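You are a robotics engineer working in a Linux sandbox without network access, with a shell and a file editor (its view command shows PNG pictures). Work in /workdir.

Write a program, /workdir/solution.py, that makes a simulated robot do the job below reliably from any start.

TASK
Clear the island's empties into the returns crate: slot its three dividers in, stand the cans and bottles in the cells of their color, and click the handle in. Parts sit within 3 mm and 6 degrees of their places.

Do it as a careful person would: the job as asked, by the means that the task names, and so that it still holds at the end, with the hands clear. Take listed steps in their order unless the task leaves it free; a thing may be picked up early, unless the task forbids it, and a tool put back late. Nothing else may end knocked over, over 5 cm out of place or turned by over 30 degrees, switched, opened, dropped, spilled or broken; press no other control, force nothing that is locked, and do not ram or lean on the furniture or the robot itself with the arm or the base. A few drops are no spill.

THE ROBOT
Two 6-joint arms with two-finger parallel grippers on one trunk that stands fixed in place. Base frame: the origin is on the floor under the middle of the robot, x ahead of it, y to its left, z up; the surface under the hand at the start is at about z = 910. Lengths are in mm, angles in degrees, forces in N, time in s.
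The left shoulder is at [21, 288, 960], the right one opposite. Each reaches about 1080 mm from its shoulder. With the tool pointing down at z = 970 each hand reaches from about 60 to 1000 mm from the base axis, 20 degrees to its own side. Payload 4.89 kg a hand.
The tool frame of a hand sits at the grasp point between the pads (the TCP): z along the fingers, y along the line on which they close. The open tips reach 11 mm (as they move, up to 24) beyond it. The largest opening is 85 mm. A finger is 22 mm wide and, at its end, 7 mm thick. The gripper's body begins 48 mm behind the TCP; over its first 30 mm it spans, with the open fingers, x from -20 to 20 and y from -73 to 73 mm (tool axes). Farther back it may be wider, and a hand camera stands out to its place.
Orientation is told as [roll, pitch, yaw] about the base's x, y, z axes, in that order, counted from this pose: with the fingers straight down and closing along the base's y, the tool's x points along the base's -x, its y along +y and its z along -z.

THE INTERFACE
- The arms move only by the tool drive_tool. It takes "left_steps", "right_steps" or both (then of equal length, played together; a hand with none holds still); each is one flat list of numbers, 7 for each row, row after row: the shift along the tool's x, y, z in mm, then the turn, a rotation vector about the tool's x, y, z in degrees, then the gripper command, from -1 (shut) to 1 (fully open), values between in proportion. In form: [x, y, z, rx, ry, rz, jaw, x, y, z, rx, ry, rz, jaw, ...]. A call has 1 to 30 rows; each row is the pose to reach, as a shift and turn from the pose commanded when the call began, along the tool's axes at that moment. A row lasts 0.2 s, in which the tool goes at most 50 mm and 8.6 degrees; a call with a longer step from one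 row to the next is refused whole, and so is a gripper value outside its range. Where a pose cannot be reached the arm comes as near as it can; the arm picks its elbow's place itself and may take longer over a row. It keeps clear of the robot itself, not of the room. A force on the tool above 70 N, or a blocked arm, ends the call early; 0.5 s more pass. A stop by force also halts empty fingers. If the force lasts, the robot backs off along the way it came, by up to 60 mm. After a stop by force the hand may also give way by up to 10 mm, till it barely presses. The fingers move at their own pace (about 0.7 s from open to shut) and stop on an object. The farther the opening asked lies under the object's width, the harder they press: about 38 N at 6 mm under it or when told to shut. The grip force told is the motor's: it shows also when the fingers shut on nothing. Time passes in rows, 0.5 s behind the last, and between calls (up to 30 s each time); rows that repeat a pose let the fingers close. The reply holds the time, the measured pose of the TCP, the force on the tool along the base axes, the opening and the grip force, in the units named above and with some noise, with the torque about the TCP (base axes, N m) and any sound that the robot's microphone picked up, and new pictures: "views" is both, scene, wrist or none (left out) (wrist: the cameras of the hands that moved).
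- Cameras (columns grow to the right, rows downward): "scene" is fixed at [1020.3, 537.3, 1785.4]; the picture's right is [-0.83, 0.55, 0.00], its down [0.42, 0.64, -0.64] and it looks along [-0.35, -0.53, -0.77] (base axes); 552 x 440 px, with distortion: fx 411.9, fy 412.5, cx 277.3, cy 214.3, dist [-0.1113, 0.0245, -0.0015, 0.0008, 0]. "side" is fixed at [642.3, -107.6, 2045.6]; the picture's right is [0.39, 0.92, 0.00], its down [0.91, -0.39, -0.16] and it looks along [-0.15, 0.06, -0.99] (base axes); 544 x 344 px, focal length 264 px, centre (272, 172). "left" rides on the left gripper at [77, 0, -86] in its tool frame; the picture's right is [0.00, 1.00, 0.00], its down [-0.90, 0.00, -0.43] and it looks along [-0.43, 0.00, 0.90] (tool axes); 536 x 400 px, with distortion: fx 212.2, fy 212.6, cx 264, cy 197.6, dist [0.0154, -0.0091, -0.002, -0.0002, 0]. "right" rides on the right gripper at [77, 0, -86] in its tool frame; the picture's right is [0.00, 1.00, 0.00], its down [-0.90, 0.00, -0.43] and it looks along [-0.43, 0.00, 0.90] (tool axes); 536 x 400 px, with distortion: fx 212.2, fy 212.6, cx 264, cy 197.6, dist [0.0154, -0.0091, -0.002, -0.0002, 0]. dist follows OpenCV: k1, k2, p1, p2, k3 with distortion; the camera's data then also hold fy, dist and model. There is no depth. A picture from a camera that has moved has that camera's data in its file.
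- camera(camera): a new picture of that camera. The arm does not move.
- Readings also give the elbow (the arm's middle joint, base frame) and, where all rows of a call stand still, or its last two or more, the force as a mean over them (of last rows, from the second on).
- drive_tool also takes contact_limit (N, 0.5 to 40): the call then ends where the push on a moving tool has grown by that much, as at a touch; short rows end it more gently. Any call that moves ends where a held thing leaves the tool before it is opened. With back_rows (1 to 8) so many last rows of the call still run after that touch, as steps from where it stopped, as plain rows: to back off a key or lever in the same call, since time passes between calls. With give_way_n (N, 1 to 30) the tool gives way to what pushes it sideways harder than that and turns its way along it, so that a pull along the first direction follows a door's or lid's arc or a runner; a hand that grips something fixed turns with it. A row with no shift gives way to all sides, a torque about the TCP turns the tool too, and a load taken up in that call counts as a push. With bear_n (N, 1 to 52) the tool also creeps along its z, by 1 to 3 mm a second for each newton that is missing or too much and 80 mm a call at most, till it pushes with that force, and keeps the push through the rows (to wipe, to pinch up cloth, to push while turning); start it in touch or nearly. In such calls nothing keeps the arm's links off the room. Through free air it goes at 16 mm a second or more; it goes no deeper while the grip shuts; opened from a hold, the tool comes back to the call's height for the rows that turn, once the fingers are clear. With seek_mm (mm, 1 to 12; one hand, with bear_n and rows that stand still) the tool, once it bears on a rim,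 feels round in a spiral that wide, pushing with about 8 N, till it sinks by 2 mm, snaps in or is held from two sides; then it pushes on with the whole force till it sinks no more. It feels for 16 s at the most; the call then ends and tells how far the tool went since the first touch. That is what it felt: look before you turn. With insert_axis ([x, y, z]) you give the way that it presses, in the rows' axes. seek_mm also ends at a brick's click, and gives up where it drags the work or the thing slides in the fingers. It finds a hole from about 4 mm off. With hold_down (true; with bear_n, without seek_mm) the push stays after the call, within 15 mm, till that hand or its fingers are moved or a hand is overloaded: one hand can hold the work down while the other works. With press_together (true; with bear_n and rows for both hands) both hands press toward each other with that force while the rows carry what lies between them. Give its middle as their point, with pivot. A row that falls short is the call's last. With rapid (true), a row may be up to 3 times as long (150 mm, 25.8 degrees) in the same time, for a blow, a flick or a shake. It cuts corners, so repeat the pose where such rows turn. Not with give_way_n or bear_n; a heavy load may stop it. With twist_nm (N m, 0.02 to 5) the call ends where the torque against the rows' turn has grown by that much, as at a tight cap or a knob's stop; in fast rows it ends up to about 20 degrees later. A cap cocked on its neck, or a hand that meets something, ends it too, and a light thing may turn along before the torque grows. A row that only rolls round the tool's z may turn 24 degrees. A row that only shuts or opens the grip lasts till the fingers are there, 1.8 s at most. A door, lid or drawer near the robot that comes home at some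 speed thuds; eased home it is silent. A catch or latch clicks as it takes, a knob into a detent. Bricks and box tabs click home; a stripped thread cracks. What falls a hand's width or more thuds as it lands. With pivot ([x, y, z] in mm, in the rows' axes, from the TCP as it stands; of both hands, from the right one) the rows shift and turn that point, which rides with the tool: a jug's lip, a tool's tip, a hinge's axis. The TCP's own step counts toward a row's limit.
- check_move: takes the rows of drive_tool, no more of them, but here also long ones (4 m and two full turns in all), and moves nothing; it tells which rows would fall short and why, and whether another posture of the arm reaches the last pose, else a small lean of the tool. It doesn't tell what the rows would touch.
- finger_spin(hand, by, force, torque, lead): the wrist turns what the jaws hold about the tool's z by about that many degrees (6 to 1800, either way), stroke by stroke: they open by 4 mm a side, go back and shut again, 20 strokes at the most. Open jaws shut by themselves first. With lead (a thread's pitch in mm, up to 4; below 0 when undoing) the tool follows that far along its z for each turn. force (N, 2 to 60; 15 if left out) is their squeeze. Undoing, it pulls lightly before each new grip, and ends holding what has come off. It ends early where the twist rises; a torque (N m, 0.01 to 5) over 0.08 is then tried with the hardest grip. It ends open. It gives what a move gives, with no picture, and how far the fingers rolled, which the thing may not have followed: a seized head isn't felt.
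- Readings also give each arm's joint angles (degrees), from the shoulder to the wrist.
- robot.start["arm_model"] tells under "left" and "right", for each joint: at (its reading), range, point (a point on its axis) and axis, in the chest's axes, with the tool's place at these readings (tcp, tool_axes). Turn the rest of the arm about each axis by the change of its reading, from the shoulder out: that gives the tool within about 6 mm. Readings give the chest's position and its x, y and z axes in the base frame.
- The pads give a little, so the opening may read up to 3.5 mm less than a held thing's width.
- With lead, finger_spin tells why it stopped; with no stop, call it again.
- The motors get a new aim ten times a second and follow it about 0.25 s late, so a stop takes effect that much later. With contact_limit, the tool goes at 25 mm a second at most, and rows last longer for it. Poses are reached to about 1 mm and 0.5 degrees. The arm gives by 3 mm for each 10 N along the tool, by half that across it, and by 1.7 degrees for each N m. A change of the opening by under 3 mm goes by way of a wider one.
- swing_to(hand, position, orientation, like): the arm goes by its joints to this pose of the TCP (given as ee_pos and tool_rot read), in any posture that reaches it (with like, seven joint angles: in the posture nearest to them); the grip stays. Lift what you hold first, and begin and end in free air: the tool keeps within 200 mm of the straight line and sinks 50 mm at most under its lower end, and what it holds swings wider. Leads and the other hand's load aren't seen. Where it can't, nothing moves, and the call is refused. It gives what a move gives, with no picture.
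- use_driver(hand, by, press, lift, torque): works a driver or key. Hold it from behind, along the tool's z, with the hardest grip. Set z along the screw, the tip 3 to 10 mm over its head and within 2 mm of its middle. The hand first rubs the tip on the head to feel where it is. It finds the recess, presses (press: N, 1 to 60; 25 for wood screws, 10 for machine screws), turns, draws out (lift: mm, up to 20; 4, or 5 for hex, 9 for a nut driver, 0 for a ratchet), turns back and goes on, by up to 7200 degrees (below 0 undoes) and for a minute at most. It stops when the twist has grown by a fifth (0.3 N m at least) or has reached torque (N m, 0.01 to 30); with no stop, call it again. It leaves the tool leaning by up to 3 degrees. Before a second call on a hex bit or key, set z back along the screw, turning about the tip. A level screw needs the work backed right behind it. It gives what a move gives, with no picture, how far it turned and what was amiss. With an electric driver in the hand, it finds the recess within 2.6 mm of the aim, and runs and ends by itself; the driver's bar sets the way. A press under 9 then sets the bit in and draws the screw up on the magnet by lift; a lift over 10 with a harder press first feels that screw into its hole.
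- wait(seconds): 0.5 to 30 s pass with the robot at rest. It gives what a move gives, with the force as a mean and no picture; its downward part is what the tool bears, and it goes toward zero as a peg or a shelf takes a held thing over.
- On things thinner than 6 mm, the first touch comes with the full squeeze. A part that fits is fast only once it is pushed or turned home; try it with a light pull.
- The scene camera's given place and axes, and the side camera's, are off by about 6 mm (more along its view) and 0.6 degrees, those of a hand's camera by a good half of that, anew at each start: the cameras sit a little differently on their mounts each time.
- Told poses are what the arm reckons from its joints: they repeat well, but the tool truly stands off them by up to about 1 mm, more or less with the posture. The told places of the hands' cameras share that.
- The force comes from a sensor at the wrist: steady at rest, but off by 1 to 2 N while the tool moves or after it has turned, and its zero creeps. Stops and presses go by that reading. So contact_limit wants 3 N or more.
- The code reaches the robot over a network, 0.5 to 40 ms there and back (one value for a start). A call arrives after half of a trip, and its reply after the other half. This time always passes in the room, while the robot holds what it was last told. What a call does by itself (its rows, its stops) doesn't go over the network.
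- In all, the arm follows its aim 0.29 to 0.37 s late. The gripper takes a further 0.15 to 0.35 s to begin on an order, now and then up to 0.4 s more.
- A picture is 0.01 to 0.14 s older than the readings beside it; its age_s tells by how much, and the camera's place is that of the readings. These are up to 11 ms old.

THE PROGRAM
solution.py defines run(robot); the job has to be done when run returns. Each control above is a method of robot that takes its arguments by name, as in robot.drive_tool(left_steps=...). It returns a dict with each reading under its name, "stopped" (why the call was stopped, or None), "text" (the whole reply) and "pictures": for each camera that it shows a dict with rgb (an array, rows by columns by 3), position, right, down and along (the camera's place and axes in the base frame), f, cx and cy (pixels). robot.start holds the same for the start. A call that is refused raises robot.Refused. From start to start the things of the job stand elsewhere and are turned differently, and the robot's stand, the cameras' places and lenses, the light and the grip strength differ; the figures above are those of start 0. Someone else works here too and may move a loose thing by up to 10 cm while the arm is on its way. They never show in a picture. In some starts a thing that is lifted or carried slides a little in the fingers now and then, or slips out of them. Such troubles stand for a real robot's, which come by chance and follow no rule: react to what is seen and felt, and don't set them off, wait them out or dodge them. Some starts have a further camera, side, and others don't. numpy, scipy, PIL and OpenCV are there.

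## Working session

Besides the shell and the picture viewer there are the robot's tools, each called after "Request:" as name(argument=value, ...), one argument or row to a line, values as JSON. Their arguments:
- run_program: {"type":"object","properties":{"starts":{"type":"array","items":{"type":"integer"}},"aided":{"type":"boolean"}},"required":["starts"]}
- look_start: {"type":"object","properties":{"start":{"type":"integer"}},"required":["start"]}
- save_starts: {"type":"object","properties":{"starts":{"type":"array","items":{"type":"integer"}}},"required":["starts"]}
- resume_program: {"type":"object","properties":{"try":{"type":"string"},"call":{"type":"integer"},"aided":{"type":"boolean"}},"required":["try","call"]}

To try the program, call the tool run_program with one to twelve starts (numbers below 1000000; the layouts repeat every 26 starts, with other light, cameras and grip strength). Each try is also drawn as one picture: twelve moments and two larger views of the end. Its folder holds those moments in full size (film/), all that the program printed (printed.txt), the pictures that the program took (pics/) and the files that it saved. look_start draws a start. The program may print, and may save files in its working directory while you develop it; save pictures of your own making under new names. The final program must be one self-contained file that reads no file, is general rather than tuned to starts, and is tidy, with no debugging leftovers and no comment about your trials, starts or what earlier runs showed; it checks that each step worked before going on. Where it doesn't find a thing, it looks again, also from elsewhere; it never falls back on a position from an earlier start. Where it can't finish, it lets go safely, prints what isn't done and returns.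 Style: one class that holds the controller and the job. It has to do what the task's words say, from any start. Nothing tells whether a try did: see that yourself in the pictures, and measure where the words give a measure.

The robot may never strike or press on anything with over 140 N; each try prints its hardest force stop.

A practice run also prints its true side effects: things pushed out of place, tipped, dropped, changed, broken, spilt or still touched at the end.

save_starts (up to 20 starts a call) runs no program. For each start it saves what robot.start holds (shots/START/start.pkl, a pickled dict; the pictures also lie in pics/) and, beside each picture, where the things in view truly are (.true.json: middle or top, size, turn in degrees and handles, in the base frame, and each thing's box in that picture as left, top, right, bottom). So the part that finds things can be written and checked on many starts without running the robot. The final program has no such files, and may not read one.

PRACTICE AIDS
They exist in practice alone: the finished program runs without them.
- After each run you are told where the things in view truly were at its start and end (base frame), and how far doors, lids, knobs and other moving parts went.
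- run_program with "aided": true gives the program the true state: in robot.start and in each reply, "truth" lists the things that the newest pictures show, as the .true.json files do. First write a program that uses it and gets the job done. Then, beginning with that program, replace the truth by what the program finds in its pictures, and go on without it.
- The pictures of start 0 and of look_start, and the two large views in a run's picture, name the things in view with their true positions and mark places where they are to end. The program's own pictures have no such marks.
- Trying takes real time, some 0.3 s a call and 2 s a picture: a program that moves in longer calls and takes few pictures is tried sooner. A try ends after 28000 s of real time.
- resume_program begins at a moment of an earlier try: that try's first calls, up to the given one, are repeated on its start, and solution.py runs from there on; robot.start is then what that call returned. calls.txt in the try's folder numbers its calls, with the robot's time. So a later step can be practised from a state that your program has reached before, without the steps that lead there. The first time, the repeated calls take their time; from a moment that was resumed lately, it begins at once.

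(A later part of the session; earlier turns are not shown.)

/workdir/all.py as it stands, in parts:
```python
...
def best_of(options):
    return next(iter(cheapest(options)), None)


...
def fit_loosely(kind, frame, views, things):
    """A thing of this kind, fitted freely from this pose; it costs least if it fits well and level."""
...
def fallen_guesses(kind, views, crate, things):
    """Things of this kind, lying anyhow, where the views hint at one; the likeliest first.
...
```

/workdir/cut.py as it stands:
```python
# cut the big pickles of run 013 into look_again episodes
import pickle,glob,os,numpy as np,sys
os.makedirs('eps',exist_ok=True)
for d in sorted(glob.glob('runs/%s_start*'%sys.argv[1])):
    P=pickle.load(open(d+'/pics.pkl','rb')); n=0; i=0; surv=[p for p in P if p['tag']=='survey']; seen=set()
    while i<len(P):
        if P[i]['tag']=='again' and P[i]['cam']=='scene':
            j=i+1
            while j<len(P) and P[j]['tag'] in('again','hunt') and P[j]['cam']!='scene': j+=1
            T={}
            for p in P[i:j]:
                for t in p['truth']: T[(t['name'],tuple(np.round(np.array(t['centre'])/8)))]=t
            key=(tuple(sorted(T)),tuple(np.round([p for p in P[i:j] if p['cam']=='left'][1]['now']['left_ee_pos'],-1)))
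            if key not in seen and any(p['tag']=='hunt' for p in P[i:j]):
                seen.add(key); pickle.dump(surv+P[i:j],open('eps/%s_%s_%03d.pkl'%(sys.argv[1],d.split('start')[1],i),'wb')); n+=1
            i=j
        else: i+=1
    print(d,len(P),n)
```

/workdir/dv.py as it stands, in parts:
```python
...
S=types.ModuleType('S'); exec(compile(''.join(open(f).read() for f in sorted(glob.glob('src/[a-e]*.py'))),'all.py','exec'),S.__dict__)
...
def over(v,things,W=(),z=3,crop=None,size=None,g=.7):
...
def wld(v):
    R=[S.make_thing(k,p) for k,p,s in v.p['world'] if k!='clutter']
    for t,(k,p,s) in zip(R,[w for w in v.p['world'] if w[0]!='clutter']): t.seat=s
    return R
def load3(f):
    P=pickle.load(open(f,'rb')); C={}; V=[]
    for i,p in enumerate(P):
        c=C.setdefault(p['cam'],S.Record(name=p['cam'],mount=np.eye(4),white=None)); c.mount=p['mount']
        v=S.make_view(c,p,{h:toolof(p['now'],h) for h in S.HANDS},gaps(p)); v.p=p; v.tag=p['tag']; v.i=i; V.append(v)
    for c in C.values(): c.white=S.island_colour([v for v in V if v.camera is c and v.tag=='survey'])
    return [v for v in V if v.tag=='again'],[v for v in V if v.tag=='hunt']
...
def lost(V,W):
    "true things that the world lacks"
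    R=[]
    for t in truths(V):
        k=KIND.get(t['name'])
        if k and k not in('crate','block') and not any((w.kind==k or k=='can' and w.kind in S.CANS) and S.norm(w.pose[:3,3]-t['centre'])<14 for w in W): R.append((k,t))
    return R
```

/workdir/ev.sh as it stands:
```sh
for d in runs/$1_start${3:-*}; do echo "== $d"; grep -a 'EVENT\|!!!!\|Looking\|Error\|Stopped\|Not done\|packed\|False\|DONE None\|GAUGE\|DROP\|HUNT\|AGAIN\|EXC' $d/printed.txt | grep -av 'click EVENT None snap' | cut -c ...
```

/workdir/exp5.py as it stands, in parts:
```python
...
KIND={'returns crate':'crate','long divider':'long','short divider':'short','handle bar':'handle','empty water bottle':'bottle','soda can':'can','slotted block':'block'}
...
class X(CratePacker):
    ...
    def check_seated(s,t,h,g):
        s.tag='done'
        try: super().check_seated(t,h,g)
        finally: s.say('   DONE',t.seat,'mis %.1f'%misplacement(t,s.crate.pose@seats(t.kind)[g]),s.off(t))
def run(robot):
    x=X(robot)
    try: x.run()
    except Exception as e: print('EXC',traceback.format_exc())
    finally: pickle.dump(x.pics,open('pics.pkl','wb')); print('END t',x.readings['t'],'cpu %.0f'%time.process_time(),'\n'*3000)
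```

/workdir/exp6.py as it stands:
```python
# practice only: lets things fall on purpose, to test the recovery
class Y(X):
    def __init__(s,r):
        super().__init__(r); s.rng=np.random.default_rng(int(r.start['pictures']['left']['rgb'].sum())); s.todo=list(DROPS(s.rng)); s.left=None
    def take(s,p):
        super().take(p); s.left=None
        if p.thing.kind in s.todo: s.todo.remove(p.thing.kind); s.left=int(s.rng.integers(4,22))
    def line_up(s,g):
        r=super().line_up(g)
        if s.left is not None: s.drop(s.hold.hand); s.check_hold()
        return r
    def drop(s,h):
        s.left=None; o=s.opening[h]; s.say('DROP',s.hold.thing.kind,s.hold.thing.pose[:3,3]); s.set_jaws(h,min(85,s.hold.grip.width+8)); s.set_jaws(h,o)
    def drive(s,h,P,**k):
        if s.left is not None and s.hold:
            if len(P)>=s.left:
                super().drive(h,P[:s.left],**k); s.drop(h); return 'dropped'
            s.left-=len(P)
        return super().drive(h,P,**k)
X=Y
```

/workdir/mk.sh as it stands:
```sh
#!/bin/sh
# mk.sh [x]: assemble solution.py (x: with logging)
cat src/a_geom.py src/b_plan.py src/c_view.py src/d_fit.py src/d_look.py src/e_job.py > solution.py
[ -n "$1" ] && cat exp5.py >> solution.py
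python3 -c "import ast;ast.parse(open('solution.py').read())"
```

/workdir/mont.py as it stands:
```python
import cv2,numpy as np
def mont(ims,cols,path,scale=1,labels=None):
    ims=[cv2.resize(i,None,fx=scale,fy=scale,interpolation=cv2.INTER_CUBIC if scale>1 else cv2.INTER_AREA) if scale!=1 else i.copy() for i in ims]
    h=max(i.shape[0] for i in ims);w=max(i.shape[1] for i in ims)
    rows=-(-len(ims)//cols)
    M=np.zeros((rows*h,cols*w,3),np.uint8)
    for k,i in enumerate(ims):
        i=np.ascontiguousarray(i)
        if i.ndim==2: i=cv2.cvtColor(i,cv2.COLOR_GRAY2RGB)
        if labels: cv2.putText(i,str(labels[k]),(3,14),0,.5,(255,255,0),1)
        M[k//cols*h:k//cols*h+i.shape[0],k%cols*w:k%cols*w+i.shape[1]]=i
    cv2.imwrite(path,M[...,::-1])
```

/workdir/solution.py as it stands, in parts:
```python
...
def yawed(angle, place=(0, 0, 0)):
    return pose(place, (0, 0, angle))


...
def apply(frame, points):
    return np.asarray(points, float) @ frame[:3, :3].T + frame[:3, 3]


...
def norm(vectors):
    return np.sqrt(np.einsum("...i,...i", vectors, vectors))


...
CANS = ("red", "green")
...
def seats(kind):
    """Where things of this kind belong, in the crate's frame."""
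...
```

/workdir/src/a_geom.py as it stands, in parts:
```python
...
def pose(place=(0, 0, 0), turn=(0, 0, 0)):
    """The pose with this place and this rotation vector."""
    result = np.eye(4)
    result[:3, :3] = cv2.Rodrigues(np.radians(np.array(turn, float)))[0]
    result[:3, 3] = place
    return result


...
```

```bash
cd /workdir && python3 - <<'E'
s=open('exp5.py').read()
s=s.replace("""    finally: pickle.dump""","""    finally:
        if x.truth: final(x,robot)
        pickle.dump""")
s=s.replace("def run(robot):","""def final(x,robot):
    T=robot.camera(camera='scene')['truth']; c=[t for t in T if t['name']=='returns crate'][0]; best=None
    for a in np.arange(-.5,.51,.1):
        F=yawed(c['yaw']+a,(*c['centre'][:2],910)); R=[]
        for t in T:
            k=KIND.get(t['name'])
            if k and k not in('crate','block'): R.append((k[:3],min(norm(apply(F,q[:3,3])-t['centre']) for kk in (CANS if k=='can' else [k]) for q in seats(kk))))
        e=sum(min(r,5)**2 for k,r in R)
        if not best or e<best[0]: best=(e,R)
    print('FINAL',len(best[1]),' '.join('%s%.1f'%r for r in best[1]))
def run(robot):""")
open('exp5.py','w').write(s)
s=open('ev.sh').read()
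s=s.replace("EVENT\\|!!!!\\|","EVENT\\|FINAL\\|").replace("grep -av 'click EVENT None snap'","grep -av 'EVENT None snap\\|seat False\\|EVENT stopped.*held thing\\|AGAIN ()'").replace("cut -c1-190","cut -c1-150")
open('ev.sh','w').write(s)
E
cat > mkd.sh <<'E'
./mk.sh x; cat exp6.py >> solution.py; echo "MOST_TRIES=12" >> solution.py; echo "def DROPS(r): return $1" >> solution.py
E
sh mkd.sh "[r.choice(['short','handle']),r.choice(['green','red','bottle','bottle'])]"; rm -rf runs/013_*/pics runs/00[1-7]_*/pics
```

```text
(no output)
```

Request:
run_program(
  starts=[101,105,107,108,110,111,113,115],
  aided=true,
)

```text
start 101: the program ran to its end; ended at 1271 s after 374 calls; force stops 0; side effects: none; picture: runs/016_start101/film.png
truly, at the start (base frame, mm): returns crate middle [680.0, 171.0, 1018.0], turned 93.0 degrees; long divider middle [693.0, -154.0, 949.0], turned 88.0 degrees; short divider middle [763.0, -156.0, 949.0], turned 88.0 degrees; short divider middle [728.0, -155.0, 949.0], turned 88.0 degrees; soda can middle [941.0, -99.0, 971.0], turned -13.0 degrees; soda can middle [764.0, 393.0, 971.0], turned -47.0 degrees; soda can middle [380.0, -17.0, 971.0], turned 116.0 degrees; soda can middle [838.0, 139.0, 971.0], turned -23.0 degrees; empty water bottle middle [559.0, -78.0, 1010.0], turned 90.0 degrees; empty water bottle middle [554.0, -274.0, 1010.0], turned -148.0 degrees; handle bar middle [373.0, -105.0, 919.0], turned 177.0 degrees; bottle cap middle [554.0, -274.0, 1108.0], turned -148.0 degrees; bottle cap middle [559.0, -78.0, 1108.0], turned 90.0 degrees; apple middle [511.0, 141.0, 944.0], turned 120.0 degrees; slotted block middle [740.0, -155.0, 922.0], turned 88.0 degrees; chip bag middle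 [505.0, 325.0, 945.0]
truly, at the end (base frame, mm): returns crate middle [676.0, 173.0, 1018.0], turned 94.0 degrees; long divider middle [676.0, 172.0, 950.0], turned -86.0 degrees; short divider middle [679.0, 133.0, 950.0], turned 4.0 degrees; short divider middle [674.0, 212.0, 950.0], turned -177.0 degrees; soda can middle [720.0, 96.0, 980.0], turned 157.0 degrees; soda can middle [678.0, 379.0, 942.0], turned -68.0 degrees; soda can middle [638.0, 171.0, 980.0], turned 165.0 degrees; soda can middle [716.0, 175.0, 980.0], turned 115.0 degrees; empty water bottle middle [709.0, 255.0, 1019.0], turned -147.0 degrees; empty water bottle middle [632.0, 247.0, 1019.0], turned -9.0 degrees; handle bar middle [373.0, -105.0, 919.0], turned 177.0 degrees; bottle cap middle [632.0, 247.0, 1117.0], turned -9.0 degrees

start 105: the program ran to its end; ended at 984 s after 315 calls; force stops 0; side effects: none; picture: runs/016_start105/film.png
truly, at the start (base frame, mm): returns crate middle [625.0, 184.0, 1018.0], turned 93.0 degrees; long divider middle [629.0, -132.0, 949.0], turned 79.0 degrees; short divider middle [698.0, -146.0, 949.0], turned 79.0 degrees; short divider middle [663.0, -139.0, 949.0], turned 79.0 degrees; soda can middle [832.0, -134.0, 971.0], turned -70.0 degrees; soda can middle [827.0, 311.0, 971.0], turned -96.0 degrees; soda can middle [402.0, -4.0, 971.0], turned 123.0 degrees; soda can middle [619.0, 408.0, 971.0], turned -122.0 degrees; empty water bottle middle [290.0, 27.0, 1010.0], turned -97.0 degrees; empty water bottle middle [511.0, -49.0, 1010.0], turned -2.0 degrees; handle bar middle [781.0, 111.0, 919.0], turned 99.0 degrees; bottle cap middle [511.0, -49.0, 1108.0], turned -2.0 degrees; apple middle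 [461.0, 191.0, 944.0], turned 120.0 degrees; chip bag middle [455.0, 375.0, 945.0]; bottle cap middle [290.0, 27.0, 1108.0], turned -97.0 degrees; slotted block middle [674.0, -141.0, 922.0], turned 79.0 degrees
truly, at the end (base frame, mm): returns crate middle [625.0, 188.0, 1018.0], turned 92.0 degrees; long divider middle [625.0, 188.0, 950.0], turned 91.0 degrees; short divider middle [624.0, 227.0, 950.0], turned 2.0 degrees; short divider middle [626.0, 148.0, 950.0], turned 2.0 degrees; soda can middle [667.0, 109.0, 980.0], turned -127.0 degrees; soda can middle [587.0, 108.0, 980.0], turned 115.0 degrees; soda can middle [665.0, 188.0, 980.0], turned 51.0 degrees; soda can middle [586.0, 187.0, 980.0], turned 119.0 degrees; empty water bottle middle [661.0, 268.0, 1019.0], turned 25.0 degrees; empty water bottle middle [584.0, 265.0, 1019.0], turned -92.0 degrees; handle bar middle [625.0, 188.0, 1116.0], turned 92.0 degrees; bottle cap middle [584.0, 265.0, 1117.0], turned -92.0 degrees; bottle cap middle [661.0, 268.0, 1117.0], turned 25.0 degrees
truly, parts that move: tongs arm turns from 0 (shut) to 8 (open) degrees: -0 at the start, -0 to -0 on the way, -0 at the end

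start 107: the program ran to its end; ended at 1015 s after 330 calls; force stops 0; side effects: none; picture: runs/016_start107/film.png
truly, at the start (base frame, mm): returns crate middle [740.0, 170.0, 1018.0], turned 90.0 degrees; long divider middle [694.0, -140.0, 949.0], turned 69.0 degrees; short divider middle [759.0, -166.0, 949.0], turned 69.0 degrees; short divider middle [726.0, -153.0, 949.0], turned 69.0 degrees; soda can middle [819.0, 493.0, 971.0], turned 136.0 degrees; soda can middle [947.0, 100.0, 971.0], turned -166.0 degrees; soda can middle [406.0, 94.0, 971.0], turned 57.0 degrees; soda can middle [933.0, 254.0, 971.0], turned 16.0 degrees; empty water bottle middle [539.0, 40.0, 1010.0], turned 118.0 degrees; empty water bottle middle [522.0, -154.0, 1010.0], turned -37.0 degrees; handle bar middle [789.0, -177.0, 927.0], turned 69.0 degrees; bottle cap middle [539.0, 40.0, 1108.0], turned 118.0 degrees; chip bag middle [555.0, 375.0, 945.0]; apple middle [561.0, 191.0, 944.0], turned 120.0 degrees
truly, at the end (base frame, mm): returns crate middle [737.0, 175.0, 1018.0], turned 91.0 degrees; long divider middle [737.0, 175.0, 950.0], turned -90.0 degrees; short divider middle [736.0, 214.0, 950.0], turned 0.0 degrees; short divider middle [737.0, 136.0, 950.0], turned 1.0 degrees; soda can middle [776.0, 96.0, 980.0], turned 62.0 degrees; soda can middle [698.0, 97.0, 980.0], turned -162.0 degrees; soda can middle [777.0, 176.0, 980.0], turned -83.0 degrees; soda can middle [696.0, 175.0, 980.0], turned -133.0 degrees; empty water bottle middle [776.0, 252.0, 1019.0], turned -121.0 degrees; empty water bottle middle [697.0, 255.0, 1019.0], turned -172.0 degrees; handle bar middle [737.0, 175.0, 1116.0], turned 91.0 degrees
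truly, parts that move: tongs arm turns from 0 (shut) to 8 (open) degrees: -0 at the start, -0 to -0 on the way, -0 at the end

start 108: the program ran to its end; ended at 1046 s after 370 calls; force stops 0; side effects: none; picture: runs/016_start108/film.png
truly, at the start (base frame, mm): returns crate middle [701.0, 149.0, 1018.0], turned 88.0 degrees; long divider middle [675.0, -162.0, 949.0], turned 79.0 degrees; short divider middle [744.0, -175.0, 949.0], turned 79.0 degrees; short divider middle [710.0, -168.0, 949.0], turned 79.0 degrees; soda can middle [855.0, 12.0, 971.0], turned -153.0 degrees; soda can middle [835.0, 394.0, 971.0], turned 89.0 degrees; soda can middle [565.0, -194.0, 971.0], turned -43.0 degrees; soda can middle [631.0, 344.0, 971.0], turned 109.0 degrees; empty water bottle middle [354.0, 39.0, 1010.0], turned -126.0 degrees; empty water bottle middle [590.0, -39.0, 1010.0], turned -92.0 degrees; handle bar middle [776.0, -181.0, 927.0], turned 79.0 degrees; bottle cap middle [354.0, 39.0, 1108.0], turned -126.0 degrees; bottle cap middle [590.0, -39.0, 1108.0], turned -92.0 degrees; apple middle [511.0, 141.0, 944.0], turned 120.0 degrees; chip bag middle [505.0, 325.0, 945.0]
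truly, at the end (base frame, mm): returns crate middle [694.0, 156.0, 1018.0], turned 88.0 degrees; long divider middle [694.0, 157.0, 950.0], turned -92.0 degrees; short divider middle [693.0, 117.0, 950.0], turned -2.0 degrees; short divider middle [695.0, 196.0, 950.0], turned 178.0 degrees; soda can middle [651.0, 80.0, 980.0], turned 67.0 degrees; soda can middle [731.0, 76.0, 980.0], turned 12.0 degrees; soda can middle [654.0, 158.0, 980.0], turned -45.0 degrees; soda can middle [733.0, 154.0, 980.0], turned 106.0 degrees; empty water bottle middle [657.0, 236.0, 1019.0], turned -83.0 degrees; empty water bottle middle [734.0, 233.0, 1019.0], turned -154.0 degrees; handle bar middle [694.0, 156.0, 1116.0], turned 88.0 degrees; bottle cap middle [657.0, 236.0, 1117.0], turned -83.0 degrees
truly, parts that move: tongs arm turns from 0 (shut) to 8 (open) degrees: -0 at the start, -0 to -0 on the way, -0 at the end

start 110: the program ran to its end; ended at 4420 s after 1600 calls; force stops 0; side effects: water bottle/cap was dropped, not set down; picture: runs/016_start110/film.png
truly, at the start (base frame, mm): returns crate middle [746.0, 110.0, 1018.0], turned 93.0 degrees; long divider middle [650.0, -168.0, 949.0], turned 54.0 degrees; short divider middle [706.0, -209.0, 949.0], turned 54.0 degrees; short divider middle [678.0, -189.0, 949.0], turned 54.0 degrees; soda can middle [877.0, 310.0, 971.0], turned 81.0 degrees; soda can middle [932.0, 78.0, 971.0], turned -69.0 degrees; soda can middle [403.0, -67.0, 971.0], turned -80.0 degrees; soda can middle [724.0, 331.0, 971.0], turned 165.0 degrees; empty water bottle middle [405.0, 61.0, 1010.0], turned -39.0 degrees; empty water bottle middle [438.0, -177.0, 1010.0], turned 107.0 degrees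; handle bar middle [901.0, -177.0, 919.0], turned -134.0 degrees; bottle cap middle [438.0, -177.0, 1108.0], turned 107.0 degrees; bottle cap middle [405.0, 61.0, 1108.0], turned -39.0 degrees; chip bag middle [555.0, 275.0, 945.0]; apple middle [561.0, 92.0, 944.0], turned 120.0 degrees; tongs arm middle [468.0, 651.0, 983.0], turned to -0.0 degrees (shut 0.0, open 8.0)
truly, at the end (base frame, mm): returns crate middle [737.0, 201.0, 1018.0], turned 82.0 degrees; long divider middle [737.0, 201.0, 950.0], turned -98.0 degrees; short divider middle [742.0, 240.0, 950.0], turned -8.0 degrees; short divider middle [732.0, 163.0, 950.0], turned -8.0 degrees; soda can middle [687.0, 129.0, 980.0], turned 42.0 degrees; soda can middle [765.0, 117.0, 980.0], turned -136.0 degrees; soda can middle [698.0, 206.0, 980.0], turned -86.0 degrees; soda can middle [776.0, 196.0, 980.0], turned 68.0 degrees; empty water bottle middle [707.0, 283.0, 1019.0], turned 107.0 degrees; empty water bottle middle [786.0, 274.0, 1019.0], turned -170.0 degrees; handle bar middle [838.0, -42.0, 919.0], turned -127.0 degrees
truly, parts that move: tongs arm turns from 0 (shut) to 8 (open) degrees: -0 at the start, -0 to -0 on the way, -0 at the end; cutlery drawer slides from 0 (shut) to 400 (open) mm: 0 at the start, 0 to 0 on the way, 0 at the end

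start 111: the program ran to its end; ended at 1027 s after 332 calls; force stops 0; side effects: none; picture: runs/016_start111/film.png
truly, at the start (base frame, mm): returns crate middle [699.0, 139.0, 1018.0], turned 73.0 degrees; long divider middle [664.0, -158.0, 949.0], turned 77.0 degrees; short divider middle [732.0, -173.0, 949.0], turned 77.0 degrees; short divider middle [698.0, -165.0, 949.0], turned 77.0 degrees; soda can middle [929.0, 17.0, 971.0], turned 88.0 degrees; soda can middle [730.0, 578.0, 971.0], turned -54.0 degrees; soda can middle [472.0, 0.0, 971.0], turned 91.0 degrees; soda can middle [785.0, 371.0, 971.0], turned 130.0 degrees; empty water bottle middle [374.0, 152.0, 1010.0], turned 99.0 degrees; empty water bottle middle [474.0, -105.0, 1010.0], turned -118.0 degrees; handle bar middle [763.0, -180.0, 927.0], turned 77.0 degrees; bottle cap middle [374.0, 152.0, 1108.0], turned 99.0 degrees; bottle cap middle [474.0, -105.0, 1108.0], turned -118.0 degrees; apple middle [511.0, 142.0, 944.0], turned 120.0 degrees; chip bag middle [505.0, 325.0, 945.0]; slotted block middle [709.0, -168.0, 922.0], turned 77.0 degrees
truly, at the end (base frame, mm): returns crate middle [697.0, 145.0, 1018.0], turned 74.0 degrees; long divider middle [697.0, 145.0, 950.0], turned -106.0 degrees; short divider middle [686.0, 108.0, 950.0], turned -16.0 degrees; short divider middle [708.0, 183.0, 950.0], turned 163.0 degrees; soda can middle [637.0, 80.0, 980.0], turned -81.0 degrees; soda can middle [711.0, 57.0, 980.0], turned 95.0 degrees; soda can middle [659.0, 156.0, 980.0], turned 149.0 degrees; soda can middle [734.0, 134.0, 980.0], turned -21.0 degrees; empty water bottle middle [756.0, 207.0, 1019.0], turned -155.0 degrees; empty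 water bottle middle [680.0, 233.0, 1019.0], turned 115.0 degrees; handle bar middle [697.0, 145.0, 1116.0], turned 74.0 degrees
truly, parts that move: tongs arm turns from 0 (shut) to 8 (open) degrees: -0 at the start, -0 to -0 on the way, -0 at the end

start 113: the program ran to its end; ended at 993 s after 305 calls; force stops 0; side effects: water bottle/cap was dropped, not set down; picture: runs/016_start113/film.png
truly, at the start (base frame, mm): returns crate middle [797.0, 28.0, 1018.0], turned 69.0 degrees; long divider middle [645.0, -305.0, 949.0], turned 115.0 degrees; short divider middle [708.0, -276.0, 949.0], turned 115.0 degrees; short divider middle [676.0, -290.0, 949.0], turned 115.0 degrees; soda can middle [954.0, 233.0, 971.0], turned -16.0 degrees; soda can middle [846.0, 420.0, 971.0], turned 157.0 degrees; soda can middle [463.0, -158.0, 971.0], turned 79.0 degrees; soda can middle [675.0, 237.0, 971.0], turned -82.0 degrees; empty water bottle middle [427.0, 17.0, 1010.0], turned -25.0 degrees; empty water bottle middle [586.0, -75.0, 1010.0], turned -131.0 degrees; handle bar middle [894.0, -345.0, 919.0], turned 112.0 degrees; bottle cap middle [427.0, 17.0, 1108.0], turned -25.0 degrees; chip bag middle [555.0, 225.0, 945.0]; bottle cap middle [586.0, -75.0, 1108.0], turned -131.0 degrees; apple middle [561.0, 41.0, 944.0], turned 120.0 degrees; slotted block middle [687.0, -286.0, 922.0], turned 115.0 degrees
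truly, at the end (base frame, mm): returns crate middle [794.0, 34.0, 1018.0], turned 69.0 degrees; long divider middle [794.0, 33.0, 950.0], turned 69.0 degrees; short divider middle [780.0, -3.0, 950.0], turned 160.0 degrees; short divider middle [808.0, 70.0, 950.0], turned -21.0 degrees; soda can middle [802.0, -53.0, 980.0], turned -66.0 degrees; soda can middle [729.0, -27.0, 980.0], turned 46.0 degrees; soda can middle [831.0, 19.0, 980.0], turned 133.0 degrees; soda can middle [756.0, 48.0, 980.0], turned 48.0 degrees; empty water bottle middle [787.0, 121.0, 1019.0], turned -83.0 degrees; empty water bottle middle [858.0, 93.0, 1019.0], turned -62.0 degrees; handle bar middle [794.0, 34.0, 1116.0], turned -111.0 degrees
truly, parts that move: tongs arm turns from 0 (shut) to 8 (open) degrees: -0 at the start, -0 to -0 on the way, -0 at the end

start 115: the program ran to its end; ended at 938 s after 325 calls; force stops 0; side effects: none; picture: runs/016_start115/film.png
truly, at the start (base frame, mm): returns crate middle [722.0, 22.0, 1018.0], turned 104.0 degrees; long divider middle [681.0, -317.0, 949.0], turned 115.0 degrees; short divider middle [745.0, -288.0, 949.0], turned 115.0 degrees; short divider middle [713.0, -303.0, 949.0], turned 115.0 degrees; soda can middle [921.0, -157.0, 971.0], turned -155.0 degrees; soda can middle [660.0, 443.0, 971.0], turned -130.0 degrees; soda can middle [480.0, -123.0, 971.0], turned 34.0 degrees; soda can middle [860.0, 229.0, 971.0], turned -25.0 degrees; empty water bottle middle [568.0, -335.0, 1010.0], turned 84.0 degrees; empty water bottle middle [537.0, -249.0, 1010.0], turned 91.0 degrees; handle bar middle [774.0, -275.0, 927.0], turned 115.0 degrees; bottle cap middle [537.0, -249.0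, 1108.0], turned 91.0 degrees; bottle cap middle [568.0, -335.0, 1108.0], turned 84.0 degrees; apple middle [511.0, 41.0, 944.0], turned 120.0 degrees; chip bag middle [505.0, 225.0, 945.0]; slotted block middle [723.0, -298.0, 922.0], turned 115.0 degrees
truly, at the end (base frame, mm): returns crate middle [716.0, 29.0, 1018.0], turned 105.0 degrees; long divider middle [716.0, 29.0, 950.0], turned 105.0 degrees; short divider middle [727.0, -9.0, 950.0], turned -165.0 degrees; short divider middle [707.0, 67.0, 950.0], turned 15.0 degrees; soda can middle [700.0, -61.0, 980.0], turned 95.0 degrees; soda can middle [775.0, -38.0, 980.0], turned 82.0 degrees; soda can middle [677.0, 18.0, 980.0], turned -27.0 degrees; soda can middle [754.0, 40.0, 980.0], turned -25.0 degrees; empty water bottle middle [658.0, 97.0, 1019.0], turned -36.0 degrees; empty water bottle middle [734.0, 114.0, 1019.0], turned 122.0 degrees; handle bar middle [716.0, 29.0, 1116.0], turned -75.0 degrees
truly, parts that move: tongs arm turns from 0 (shut) to 8 (open) degrees: -0 at the start, -0 to -0 on the way, -0 at the end
```

```bash
cd /workdir; sh ev.sh 016 16 101; sh ev.sh 016 40 110; for s in 105 107 108 111 113 115; do sh ev.sh 016 30 $s | grep -v 'packed\|arrive\|slipped' | cut -c1-120; done
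```

```text
== runs/016_start101
t431 DROP red [ 763.8  392.8 1095. ]
t432    l hover EVENT None thud   err [ 0.  -0.6 -0.5] at [ 763.8  392.6 1131.9] F [0.6, -0.4, -0.1] gap 72.8 0.0
Looking again: the left hand didn't arrive: dropped.
t540 HUNT red 6 False
t786 AGAIN ('crate', 'green', 'red', 'bottle')
t895 HUNT red 6 False
t933 AGAIN ('crate', 'green', 'red', 'bottle')
t1039 HUNT red 6 False
t1082 AGAIN ('crate', 'green', 'red', 'bottle')
t1190 HUNT red 6 ('red off [ 96.5  92.8 -34. ] 0.0 tilt 0/167 !!!!', array([515.8, 139.5, 923.6]), ['0.31 #111', '0.43 #112', '0.47 #113'])
Stopped: a red can isn't to be found or to be reached.
Not done: red can, handle.
FINAL 10 lon1.0 sho0.7 sho0.7 can1.0 can210.3 can1.5 can0.9 bot1.3 bot2.3 han456.0
== runs/016_start110
t420    near False -0.01 #33 moved 0.0 green off [-81.   -3.7   0. ] 0.0 tilt 0/0 !!!!
Looking again: the green can isn't where it was.
t668 DROP bottle [ 480.8  -17.  1185.4]
t670    l hover EVENT None thud   err [-0.5  0.1  0.6] at [ 479.8  -14.7 1291.1] F [-0.5, 2.8, 1.9] gap 38.0 0.1
Looking again: the left hand didn't arrive: dropped.
t862    DONE None mis 2.9 bottle off [ 0.5 -0.5  0. ] 0.0 tilt 0/0
t932 DROP handle [ 811.   -40.6 1123.1]
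t933    r hover EVENT None thud   err [0.2 0.  0.3] at [ 808.3  -54.6 1142.3] F [0.5, -0.1, 0.6] gap 20.1 0.0
Looking again: the right hand didn't arrive: dropped.
t1021 HUNT handle 3 ('handle off [-0.1  0.4 -0.3] 0.3 tilt 180/2 !!!!', array([830.6, -36.8, 919.2]), ['0.69 #88', '0.63 #89', '0.66 #90'])
t1078    click False [1.0, 0.2, -0.6]
t1092    GAUGE [ 0.4 -0.1 -0.5] [ 0.  -0.3  0.1] handle off [ 0.1 -0.6 -0.9] 0.4 tilt 144/36 !!!! #94
t1116    click False [-0.3, -0.1, -1.1]
t1130    GAUGE [0.4 0.  0. ] [-0.  -0.4  0. ] handle off [ 0.3 -0.5 -0.8] -0.4 tilt 144/36 !!!! #97
t1154    click False [0.1, -0.2, 0.4]
t1169    GAUGE [-0.3 -0.1 -1.1] [-0.2 -0.7 -0. ] handle off [-0.  -0.1  0.4] -0.3 tilt 143/36 !!!! #100
t1193    click False [-0.2, -0.5, -0.8]
t1207    GAUGE [ 0.1 -0.3  0. ] [-0.  -0.3  0. ] handle off [ 0.2  0.7 -0.5] -0.2 tilt 143/37 !!!! #103
t1231    click False [0.8, -0.3, -0.5]
t1246    GAUGE [-0.1 -0.2 -0.2] [-0.  -0.3  0. ] handle off [0.3 0.5 0.1] 0.0 tilt 143/37 !!!! #106
Looking again: the handle doesn't go in.
t1350 HUNT handle 3 ('handle off [-0.4 -0.6  0.1] -0.4 tilt 180/2 !!!!', array([832.8, -37.4, 918.9]), ['0.70 #115', '0.63 #116', '0.69 #117'])
t1406    click False [0.5, -0.3, -0.7]
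t1421    GAUGE [ 0.2 -0.2  1.1] [ 0.  -0.2 -0. ] handle off [ 0.3  0.3 -0.6] 0.2 tilt 136/44 !!!! #121
t1445    click False [0.3, -0.2, -0.8]
t1460    GAUGE [ 0.5 -0.1  0.1] [ 0.  -0.4  0. ] handle off [ 0.4  0.2 -0.1] -0.5 tilt 136/44 !!!! #124
t1484    click False [0.0, -0.5, -0.8]
t1499    GAUGE [ 0.  -0.1 -0.1] [ 0.1 -0.6  0.1] handle off [ 0.  -0.3 -0.3] -0.2 tilt 135/45 !!!! #127
t1523    click False [1.4, -1.9, -0.2]
t1538    GAUGE [-0.3 -0.1 -0.2] [-0.  -0.5 -0. ] handle off [ 0.5  0.3 -0.6] -0.2 tilt 135/45 !!!! #130
t1556    r hover EVENT touch None   err [0.1 0.4 9.9] at [ 740.8  115.2 1144.8] F [0.1, -0.5, 1.8] gap 11.9 27.8
t1562    click False [0.7, 0.4, 0.1]
t1576    GAUGE [-0.1  0.1 -0.3] [0.1 4.5 0.1] handle off [0.7 0.4 0.7] 0.1 tilt 139/41 !!!! #133
Looking again: the handle doesn't go in.
t1682 HUNT handle 3 ('handle off [-0.1 -0.6  0.3] 0.5 tilt 180/1 !!!!', array([832.6, -37.5, 918.7]), ['0.70 #142', '0.63 #143', '0.69 #144'])
t1737    click False [0.6, 0.4, -0.3]
t1752    GAUGE [ 0.1 -0.   0.6] [-0.  -0.6 -0. ] handle off [ 0.3 -0.2 -0.5] -0.5 tilt 136/44 !!!! #148
t1776    click False [-0.4, -0.6, -1.1]
t1791    GAUGE [ 0.1 -0.1 -0. ] [ 0.  -0.4 -0. ] handle off [ 0.5  0.6 -0.7] 0.5 tilt 135/45 !!!! #151
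t1816    click False [-0.2, 0.3, -0.6]
== runs/016_start105
t213 DROP short [ 651.8 -128.2 1006.1]
t336 HUNT short 6 ('short off [-0.3 -0.  -0.1] 0.5 tilt 0/0', array([ 652. , -122.7,  949.1]), ['0.70 #33', '0.75 #34', 
t776 DROP bottle [ 486.   -23.9 1093.4]
t777    l hover EVENT None thud   err [-0.4  0.3  0.1] at [ 486.4  -23.  1199.4] F [0.1, 1.0, -0.5] gap 37.7 0.0
FINAL 10 lon0.0 sho0.5 sho0.5 can1.2 can0.6 can1.2 can0.5 bot1.4 bot1.1 han0.0
== runs/016_start107
t237 DROP short [ 726.  -152.5  982.8]
t326 HUNT short 3 ('short off [ 0.8 -0.2  0.9] 0.4 tilt 0/0', array([ 725.5, -152.7,  948.1]), ['0.69 #30', '0.74 #31', 
t512 DROP green [ 388.2  110.4 1105.3]
t513    l hover EVENT None thud   err [-0.2  0.1  0. ] at [ 388.   110.9 1142.1] F [-0.6, -1.6, 1.1] gap 72.9 0.0
t712    near False 0.02 #63 moved 0.0 red off [-64.6 -42.4   3. ] 0.0 tilt 13/0 !!!!
Looking again: the red can isn't where it was.
FINAL 10 lon0.0 sho0.8 sho0.6 can1.2 can1.4 can0.8 can1.5 bot2.3 bot1.4 han0.0
== runs/016_start108
t177    r hover EVENT touch None   err [-0.3  0.5 41.2] at [ 700.6  151.6 1016.6] F [0.6, -0.1, 0.7] gap 4.9 29.3
t180    r hover EVENT touch None   err [ 0.1  0.3 41.2] at [ 701.   151.4 1016.6] F [0.6, 0.1, 0.6] gap 4.9 29.4
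t195    GAUGE [-0.5 -0.1  0.6] [-0. -2.  0.] long off [-0.5  0.3 -2.6] -0.0 tilt 23/23 #20
t214    r hover EVENT touch None   err [-0.2  0.9 44.5] at [ 701.8  153.6 1019.2] F [0.7, -0.6, 0.6] gap 4.9 29.3
t281 DROP short [ 700.8 -196.3 1089.4]
t364 HUNT short 3 ('short off [ 0.2 -1.1 -0.1] 0.2 tilt 90/91', array([ 660.9, -279.1,  927.1]), ['0.60 #34', '0.62 #35'
t480    GAUGE [ 0.6 -0.8 -0.1] [ 0.2  0.  -0.2] short off [ 0.1  0.5 -0.2] 0.1 tilt 110/110 #43
t538    l shut EVENT touch None   err [-1.3 -0.   3. ] at [ 648.2  119.5 1014. ] F [-1.2, 0.2, -0.3] gap 4.9 29.3
t540    l shut EVENT touch None   err [-1.5 -0.5 33.8] at [ 649.   119.  1008.8] F [-0.4, -0.2, -0.1] gap 4.9 29.0
t544    l shut EVENT touch None   err [-0.6 -0.3 17.6] at [649.9 119.2 992.6] F [0.7, -0.4, 0.1] gap 4.9 29.4
t547    l shut EVENT touch None   err [-0.8  0.  11.8] at [649.7 119.5 986.8] F [-0.3, 0.4, 0.2] gap 4.9 29.0
t551    l shut EVENT touch None   err [-0.5 -0.3  8.9] at [650.  119.2 983.9] F [-0.2, -0.6, 0.3] gap 4.9 29.3
t570    DONE None mis 15.5 short off [ 0.7  0.7 -0. ] 0.1 tilt 3/3
t643 DROP green [ 515.9 -136.1 1115.1]
t644    l hover EVENT None thud   err [ 0.3 -0.1  0.3] at [ 515.7 -135.6 1151.7] F [0.7, -0.7, 1.4] gap 73.2 0.0
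FINAL 10 lon1.0 sho0.6 sho0.6 can1.9 can0.3 can0.9 can0.8 bot0.3 bot2.2 han0.0
== runs/016_start111
t661 DROP bottle [ 488.6 -161.7 1081.9]
t788    l hover EVENT touch None   err [-0.1 -0.5  4.7] at [ 754.5  207.6 1129.4] F [0.4, -0.3, 0.4] gap 30.0 28.1
t875 DROP handle [ 694.   135.6 1166.7]
t961 HUNT handle 3 ('handle off [1.4 0.5 1.5] 0.5 tilt 5/6', array([ 694.2,  134.6, 1124.4]), ['0.68 #76', '0.61 #77', '
FINAL 10 lon0.0 sho0.9 sho0.3 can0.6 can1.8 can0.3 can0.9 bot2.8 bot1.9 han0.0
== runs/016_start113
t224 DROP short [ 729.9  -55.  1183.6]
t226    r hover EVENT None thud   err [ 0.4  0.8 -0.6] at [ 686.2  -39.  1200.7] F [-0.1, 0.0, 0.2] gap 12.9 0.0
t313 HUNT short 3 ('short off [-0.7  0.2  0. ] -0.4 tilt 11/11', array([ 706.4,  -48.6, 1001.9]), ['0.54 #30', '0.71 #31
t761 DROP bottle [ 432.2   12.6 1152.9]
t762    l hover EVENT None thud   err [ 0.2 -0.4  0. ] at [ 430.7   16.9 1257.9] F [-2.6, -0.8, -2.8] gap 38.0 0.0
FINAL 10 lon1.0 sho0.3 sho0.9 can1.0 can1.5 can0.8 can1.2 bot1.7 bot1.4 han0.0
== runs/016_start115
t430 DROP red [ 659.9  442.9 1004.7]
t542    near False 0.09 #51 moved 0.0 red off [-68.1   6.    0. ] 0.0 tilt 0/0 !!!!
Looking again: the red can isn't where it was.
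t772 DROP handle [ 679.2   -2.9 1180.7]
t860 HUNT handle 3 ('handle off [ 0.1 -0.6 -0.3] -0.3 tilt 0/2', array([ 682.1, -149.4,  919.2]), ['0.61 #83', '0.70 #84
FINAL 10 lon0.0 sho0.8 sho1.2 can3.9 can1.0 can1.1 can0.8 bot2.0 bot1.6 han0.0
```

```bash
cd /workdir && grep -a -A7 'TAKE red' runs/016_start115/printed.txt | tail -19 | cut -c1-150; python3 cut.py 016 >/dev/null; ls eps | grep 016 | tr '\n' ' '; cat > m8.py <<'E'
from dv import *
f=sorted(glob.glob('eps/016_101*'))[0]
A,H=load3(f); W=wld(H[0]); t=lost(A,W)[0][1]; print(t)
G=S.fallen_guesses('red',A,W[1],W); print([(g.pose[:3,3],g.cost) for g in G])
C=[S.yawed(y,t['centre'])@S.pose(turn=(90,0,0)) for y in range(0,360,15)]
g=S.best_of(S.fit_loosely('red',T,A,W) for T in C); print(g.pose[:3,3],g.cost)
ims=[over(v,[g]+G[:1],W,2,t['centre'],(390,300)) for v in A]
cv2.imwrite('v/a.png',np.vstack([np.hstack(ims[:4]),np.hstack(ims[-4:])])[...,::-1])
E
python3 m8.py
```

```text
t514    crate True 0.38 #48 moved 0.5 crate off [-1.  -0.5  0. ] 0.2 tilt 0/0 red off [ 1.   0.4 -0.4] 0.0 tilt 1/0
t524    crate True 0.28 #49 moved 0.3 crate off [-1.3 -0.6  0. ] 0.3 tilt 0/0 
t524    DONE 0 mis 0.6 red off [-1.4 -0.6  0. ] 0.0 tilt 0/0
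t537    inspect True 0.81 #50 moved 0.5 red off [0.9 0.  0. ] 0.0 tilt 0/0
t537 TAKE red right tilt 30 x 0 cant 0 cost 30 seat 1 cpu 119
t542    near False 0.09 #51 moved 0.0 red off [-68.1   6.    0. ] 0.0 tilt 0/0 !!!!
Looking again: the red can isn't where it was.
t542 AGAIN ()
t571    crate True 0.67 #53 moved 0.6 crate off [-1.  -0.1  0. ] 0.3 tilt 0/0 
t571 stock isl(225,-550) cra(716,26) blo(722,-296) lon(716,26) sho(726,-11) sho(706,65) gre(754,36) gre(678,16) bot(537,-247) bot(567,-333) han(773,-2
t588    inspect True 0.80 #60 moved 0.8 red off [ 0.1 -0.5  0. ] 0.0 tilt 0/0
t588 TAKE red right tilt 30 x 0 cant 0 cost 29 seat 1 cpu 133
t594    near True 0.76 #61 moved 0.2 red off [-0.1 -0.5  0. ] 0.0 tilt 0/0
t604    grip 64.4 5.1 True
t615    crate True 0.34 #62 moved 0.8 crate off [-0.1  0.1  0. ] 0.6 tilt 0/0 red off [-0.6  0.3 -0.3] 0.0 tilt 1/0
t626    crate True 0.44 #63 moved 0.2 crate off [-0.3  0.1  0. ] 0.4 tilt 0/0 
t626    DONE 1 mis 1.4 red off [-0.4 -0.5  0. ] 0.0 tilt 0/0
t650    inspect True 0.54 #64 moved 1.7 bottle off [ 1.5 -0.7  0. ] 0.0 tilt 0/0
t650 TAKE bottle left tilt -15 x 2 cant 0 cost 2 seat 0 cpu 162
016_101_038.pkl 016_101_066.pkl 016_101_083.pkl 016_105_022.pkl 016_107_022.pkl 016_108_026.pkl 016_110_080.pkl 016_110_107.pkl 016_110_134.pkl 016_110_161.pkl 016_110_188.pkl 016_110_215.pkl 016_110_242.pkl 016_110_296.pkl 016_110_323.pkl 016_110_350.pkl 016_111_067.pkl 016_113_022.pkl 016_115_074.pkl {'name': 'soda can', 'centre': [678.0, 379.0, 942.0], 'size': [66.0, 64.0, 122.0], 'yaw': -68.0, 'tilt': 90, 'foot_top_z': [899.0, 985.0]}
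[(array([513.55, 146.08, 969.79]), np.float64(-0.2801792376532664)), (array([499.8 , 146.9 , 973.78]), np.float64(-0.2606641688872567))]
[676.47 379.66 939.  ] -0.48813597594390656
```

View /workdir/v/a.png

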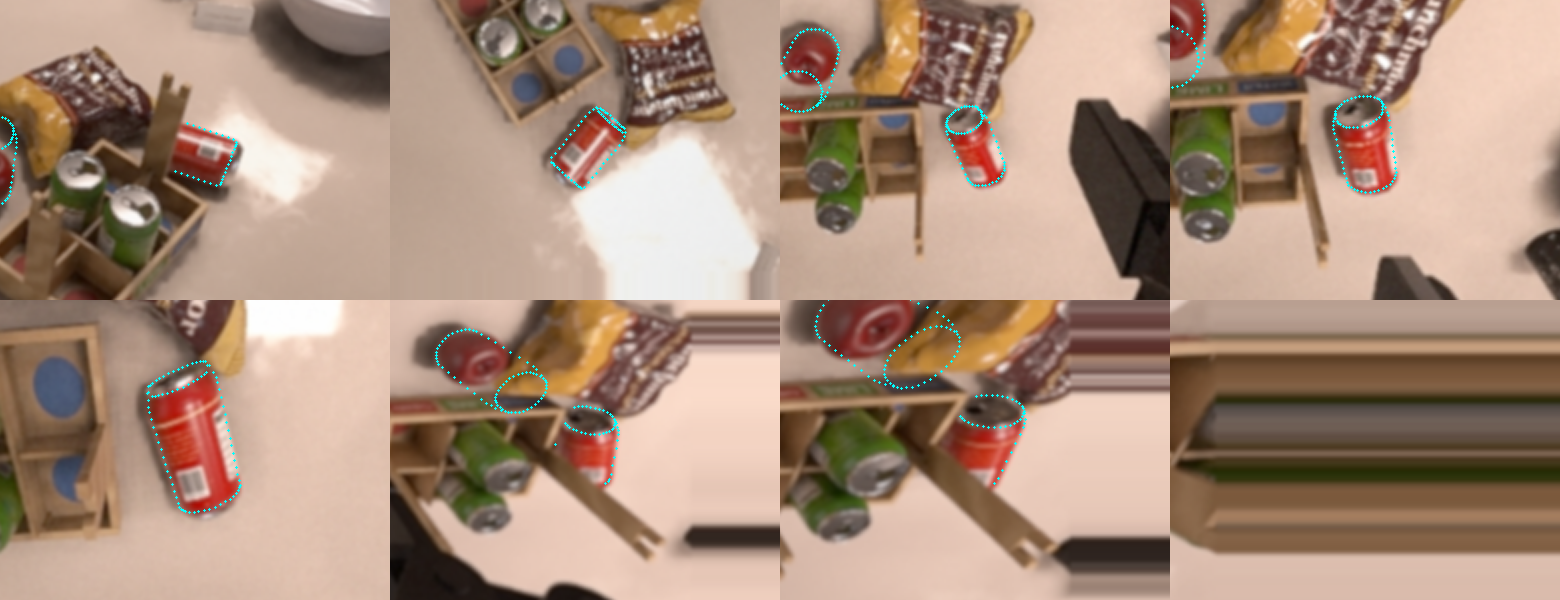

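```bash
cd /workdir && ls && wc -l src/*.py && cat mk.sh mkd.sh ev.sh
```

```text
all.py
base.py
clean_v1.py
cut.py
dv.py
ed.py
eps
ev.sh
exp3.py
exp4.py
exp5.py
exp6.py
fake.py
fake3.py
fake4.py
lay.py
m1.py
m10.py
m11.py
m12.py
m13.py
m14.py
m15.py
m2.py
m3.py
m4.py
m5.py
m6.py
m7.py
m8.py
m9.py
mk.sh
mkd.sh
mont.py
o0.txt
o1.txt
pics
runs
shots
solution.py
src
src_bak1
src_bak2
start0
t1.py
t2.py
t3.py
tw.py
two.sh
v
vt.py
xl11.npy
xl6.npy
  434 src/a_geom.py
  392 src/b_plan.py
  115 src/c_view.py
  138 src/d_fit.py
  270 src/d_look.py
  556 src/e_job.py
 1905 total
#!/bin/sh
# mk.sh [x]: assemble solution.py (x: with logging)
cat src/a_geom.py src/b_plan.py src/c_view.py src/d_fit.py src/d_look.py src/e_job.py > solution.py
[ -n "$1" ] && cat exp5.py >> solution.py
python3 -c "import ast;ast.parse(open('solution.py').read())"
./mk.sh x; cat exp6.py >> solution.py; echo "MOST_TRIES=12" >> solution.py; echo "def DROPS(r): return $1" >> solution.py
for d in runs/$1_start${3:-*}; do echo "== $d"; grep -a 'EVENT\|FINAL\|Looking\|Error\|Stopped\|Not done\|packed\|False\|DONE None\|GAUGE\|DROP\|HUNT\|AGAIN\|EXC' $d/printed.txt | grep -av 'EVENT None snap\|seat False\|EVENT stopped.*held thing\|AGAIN ()' | cut -c1-150 | head -${2:-6}; done
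```

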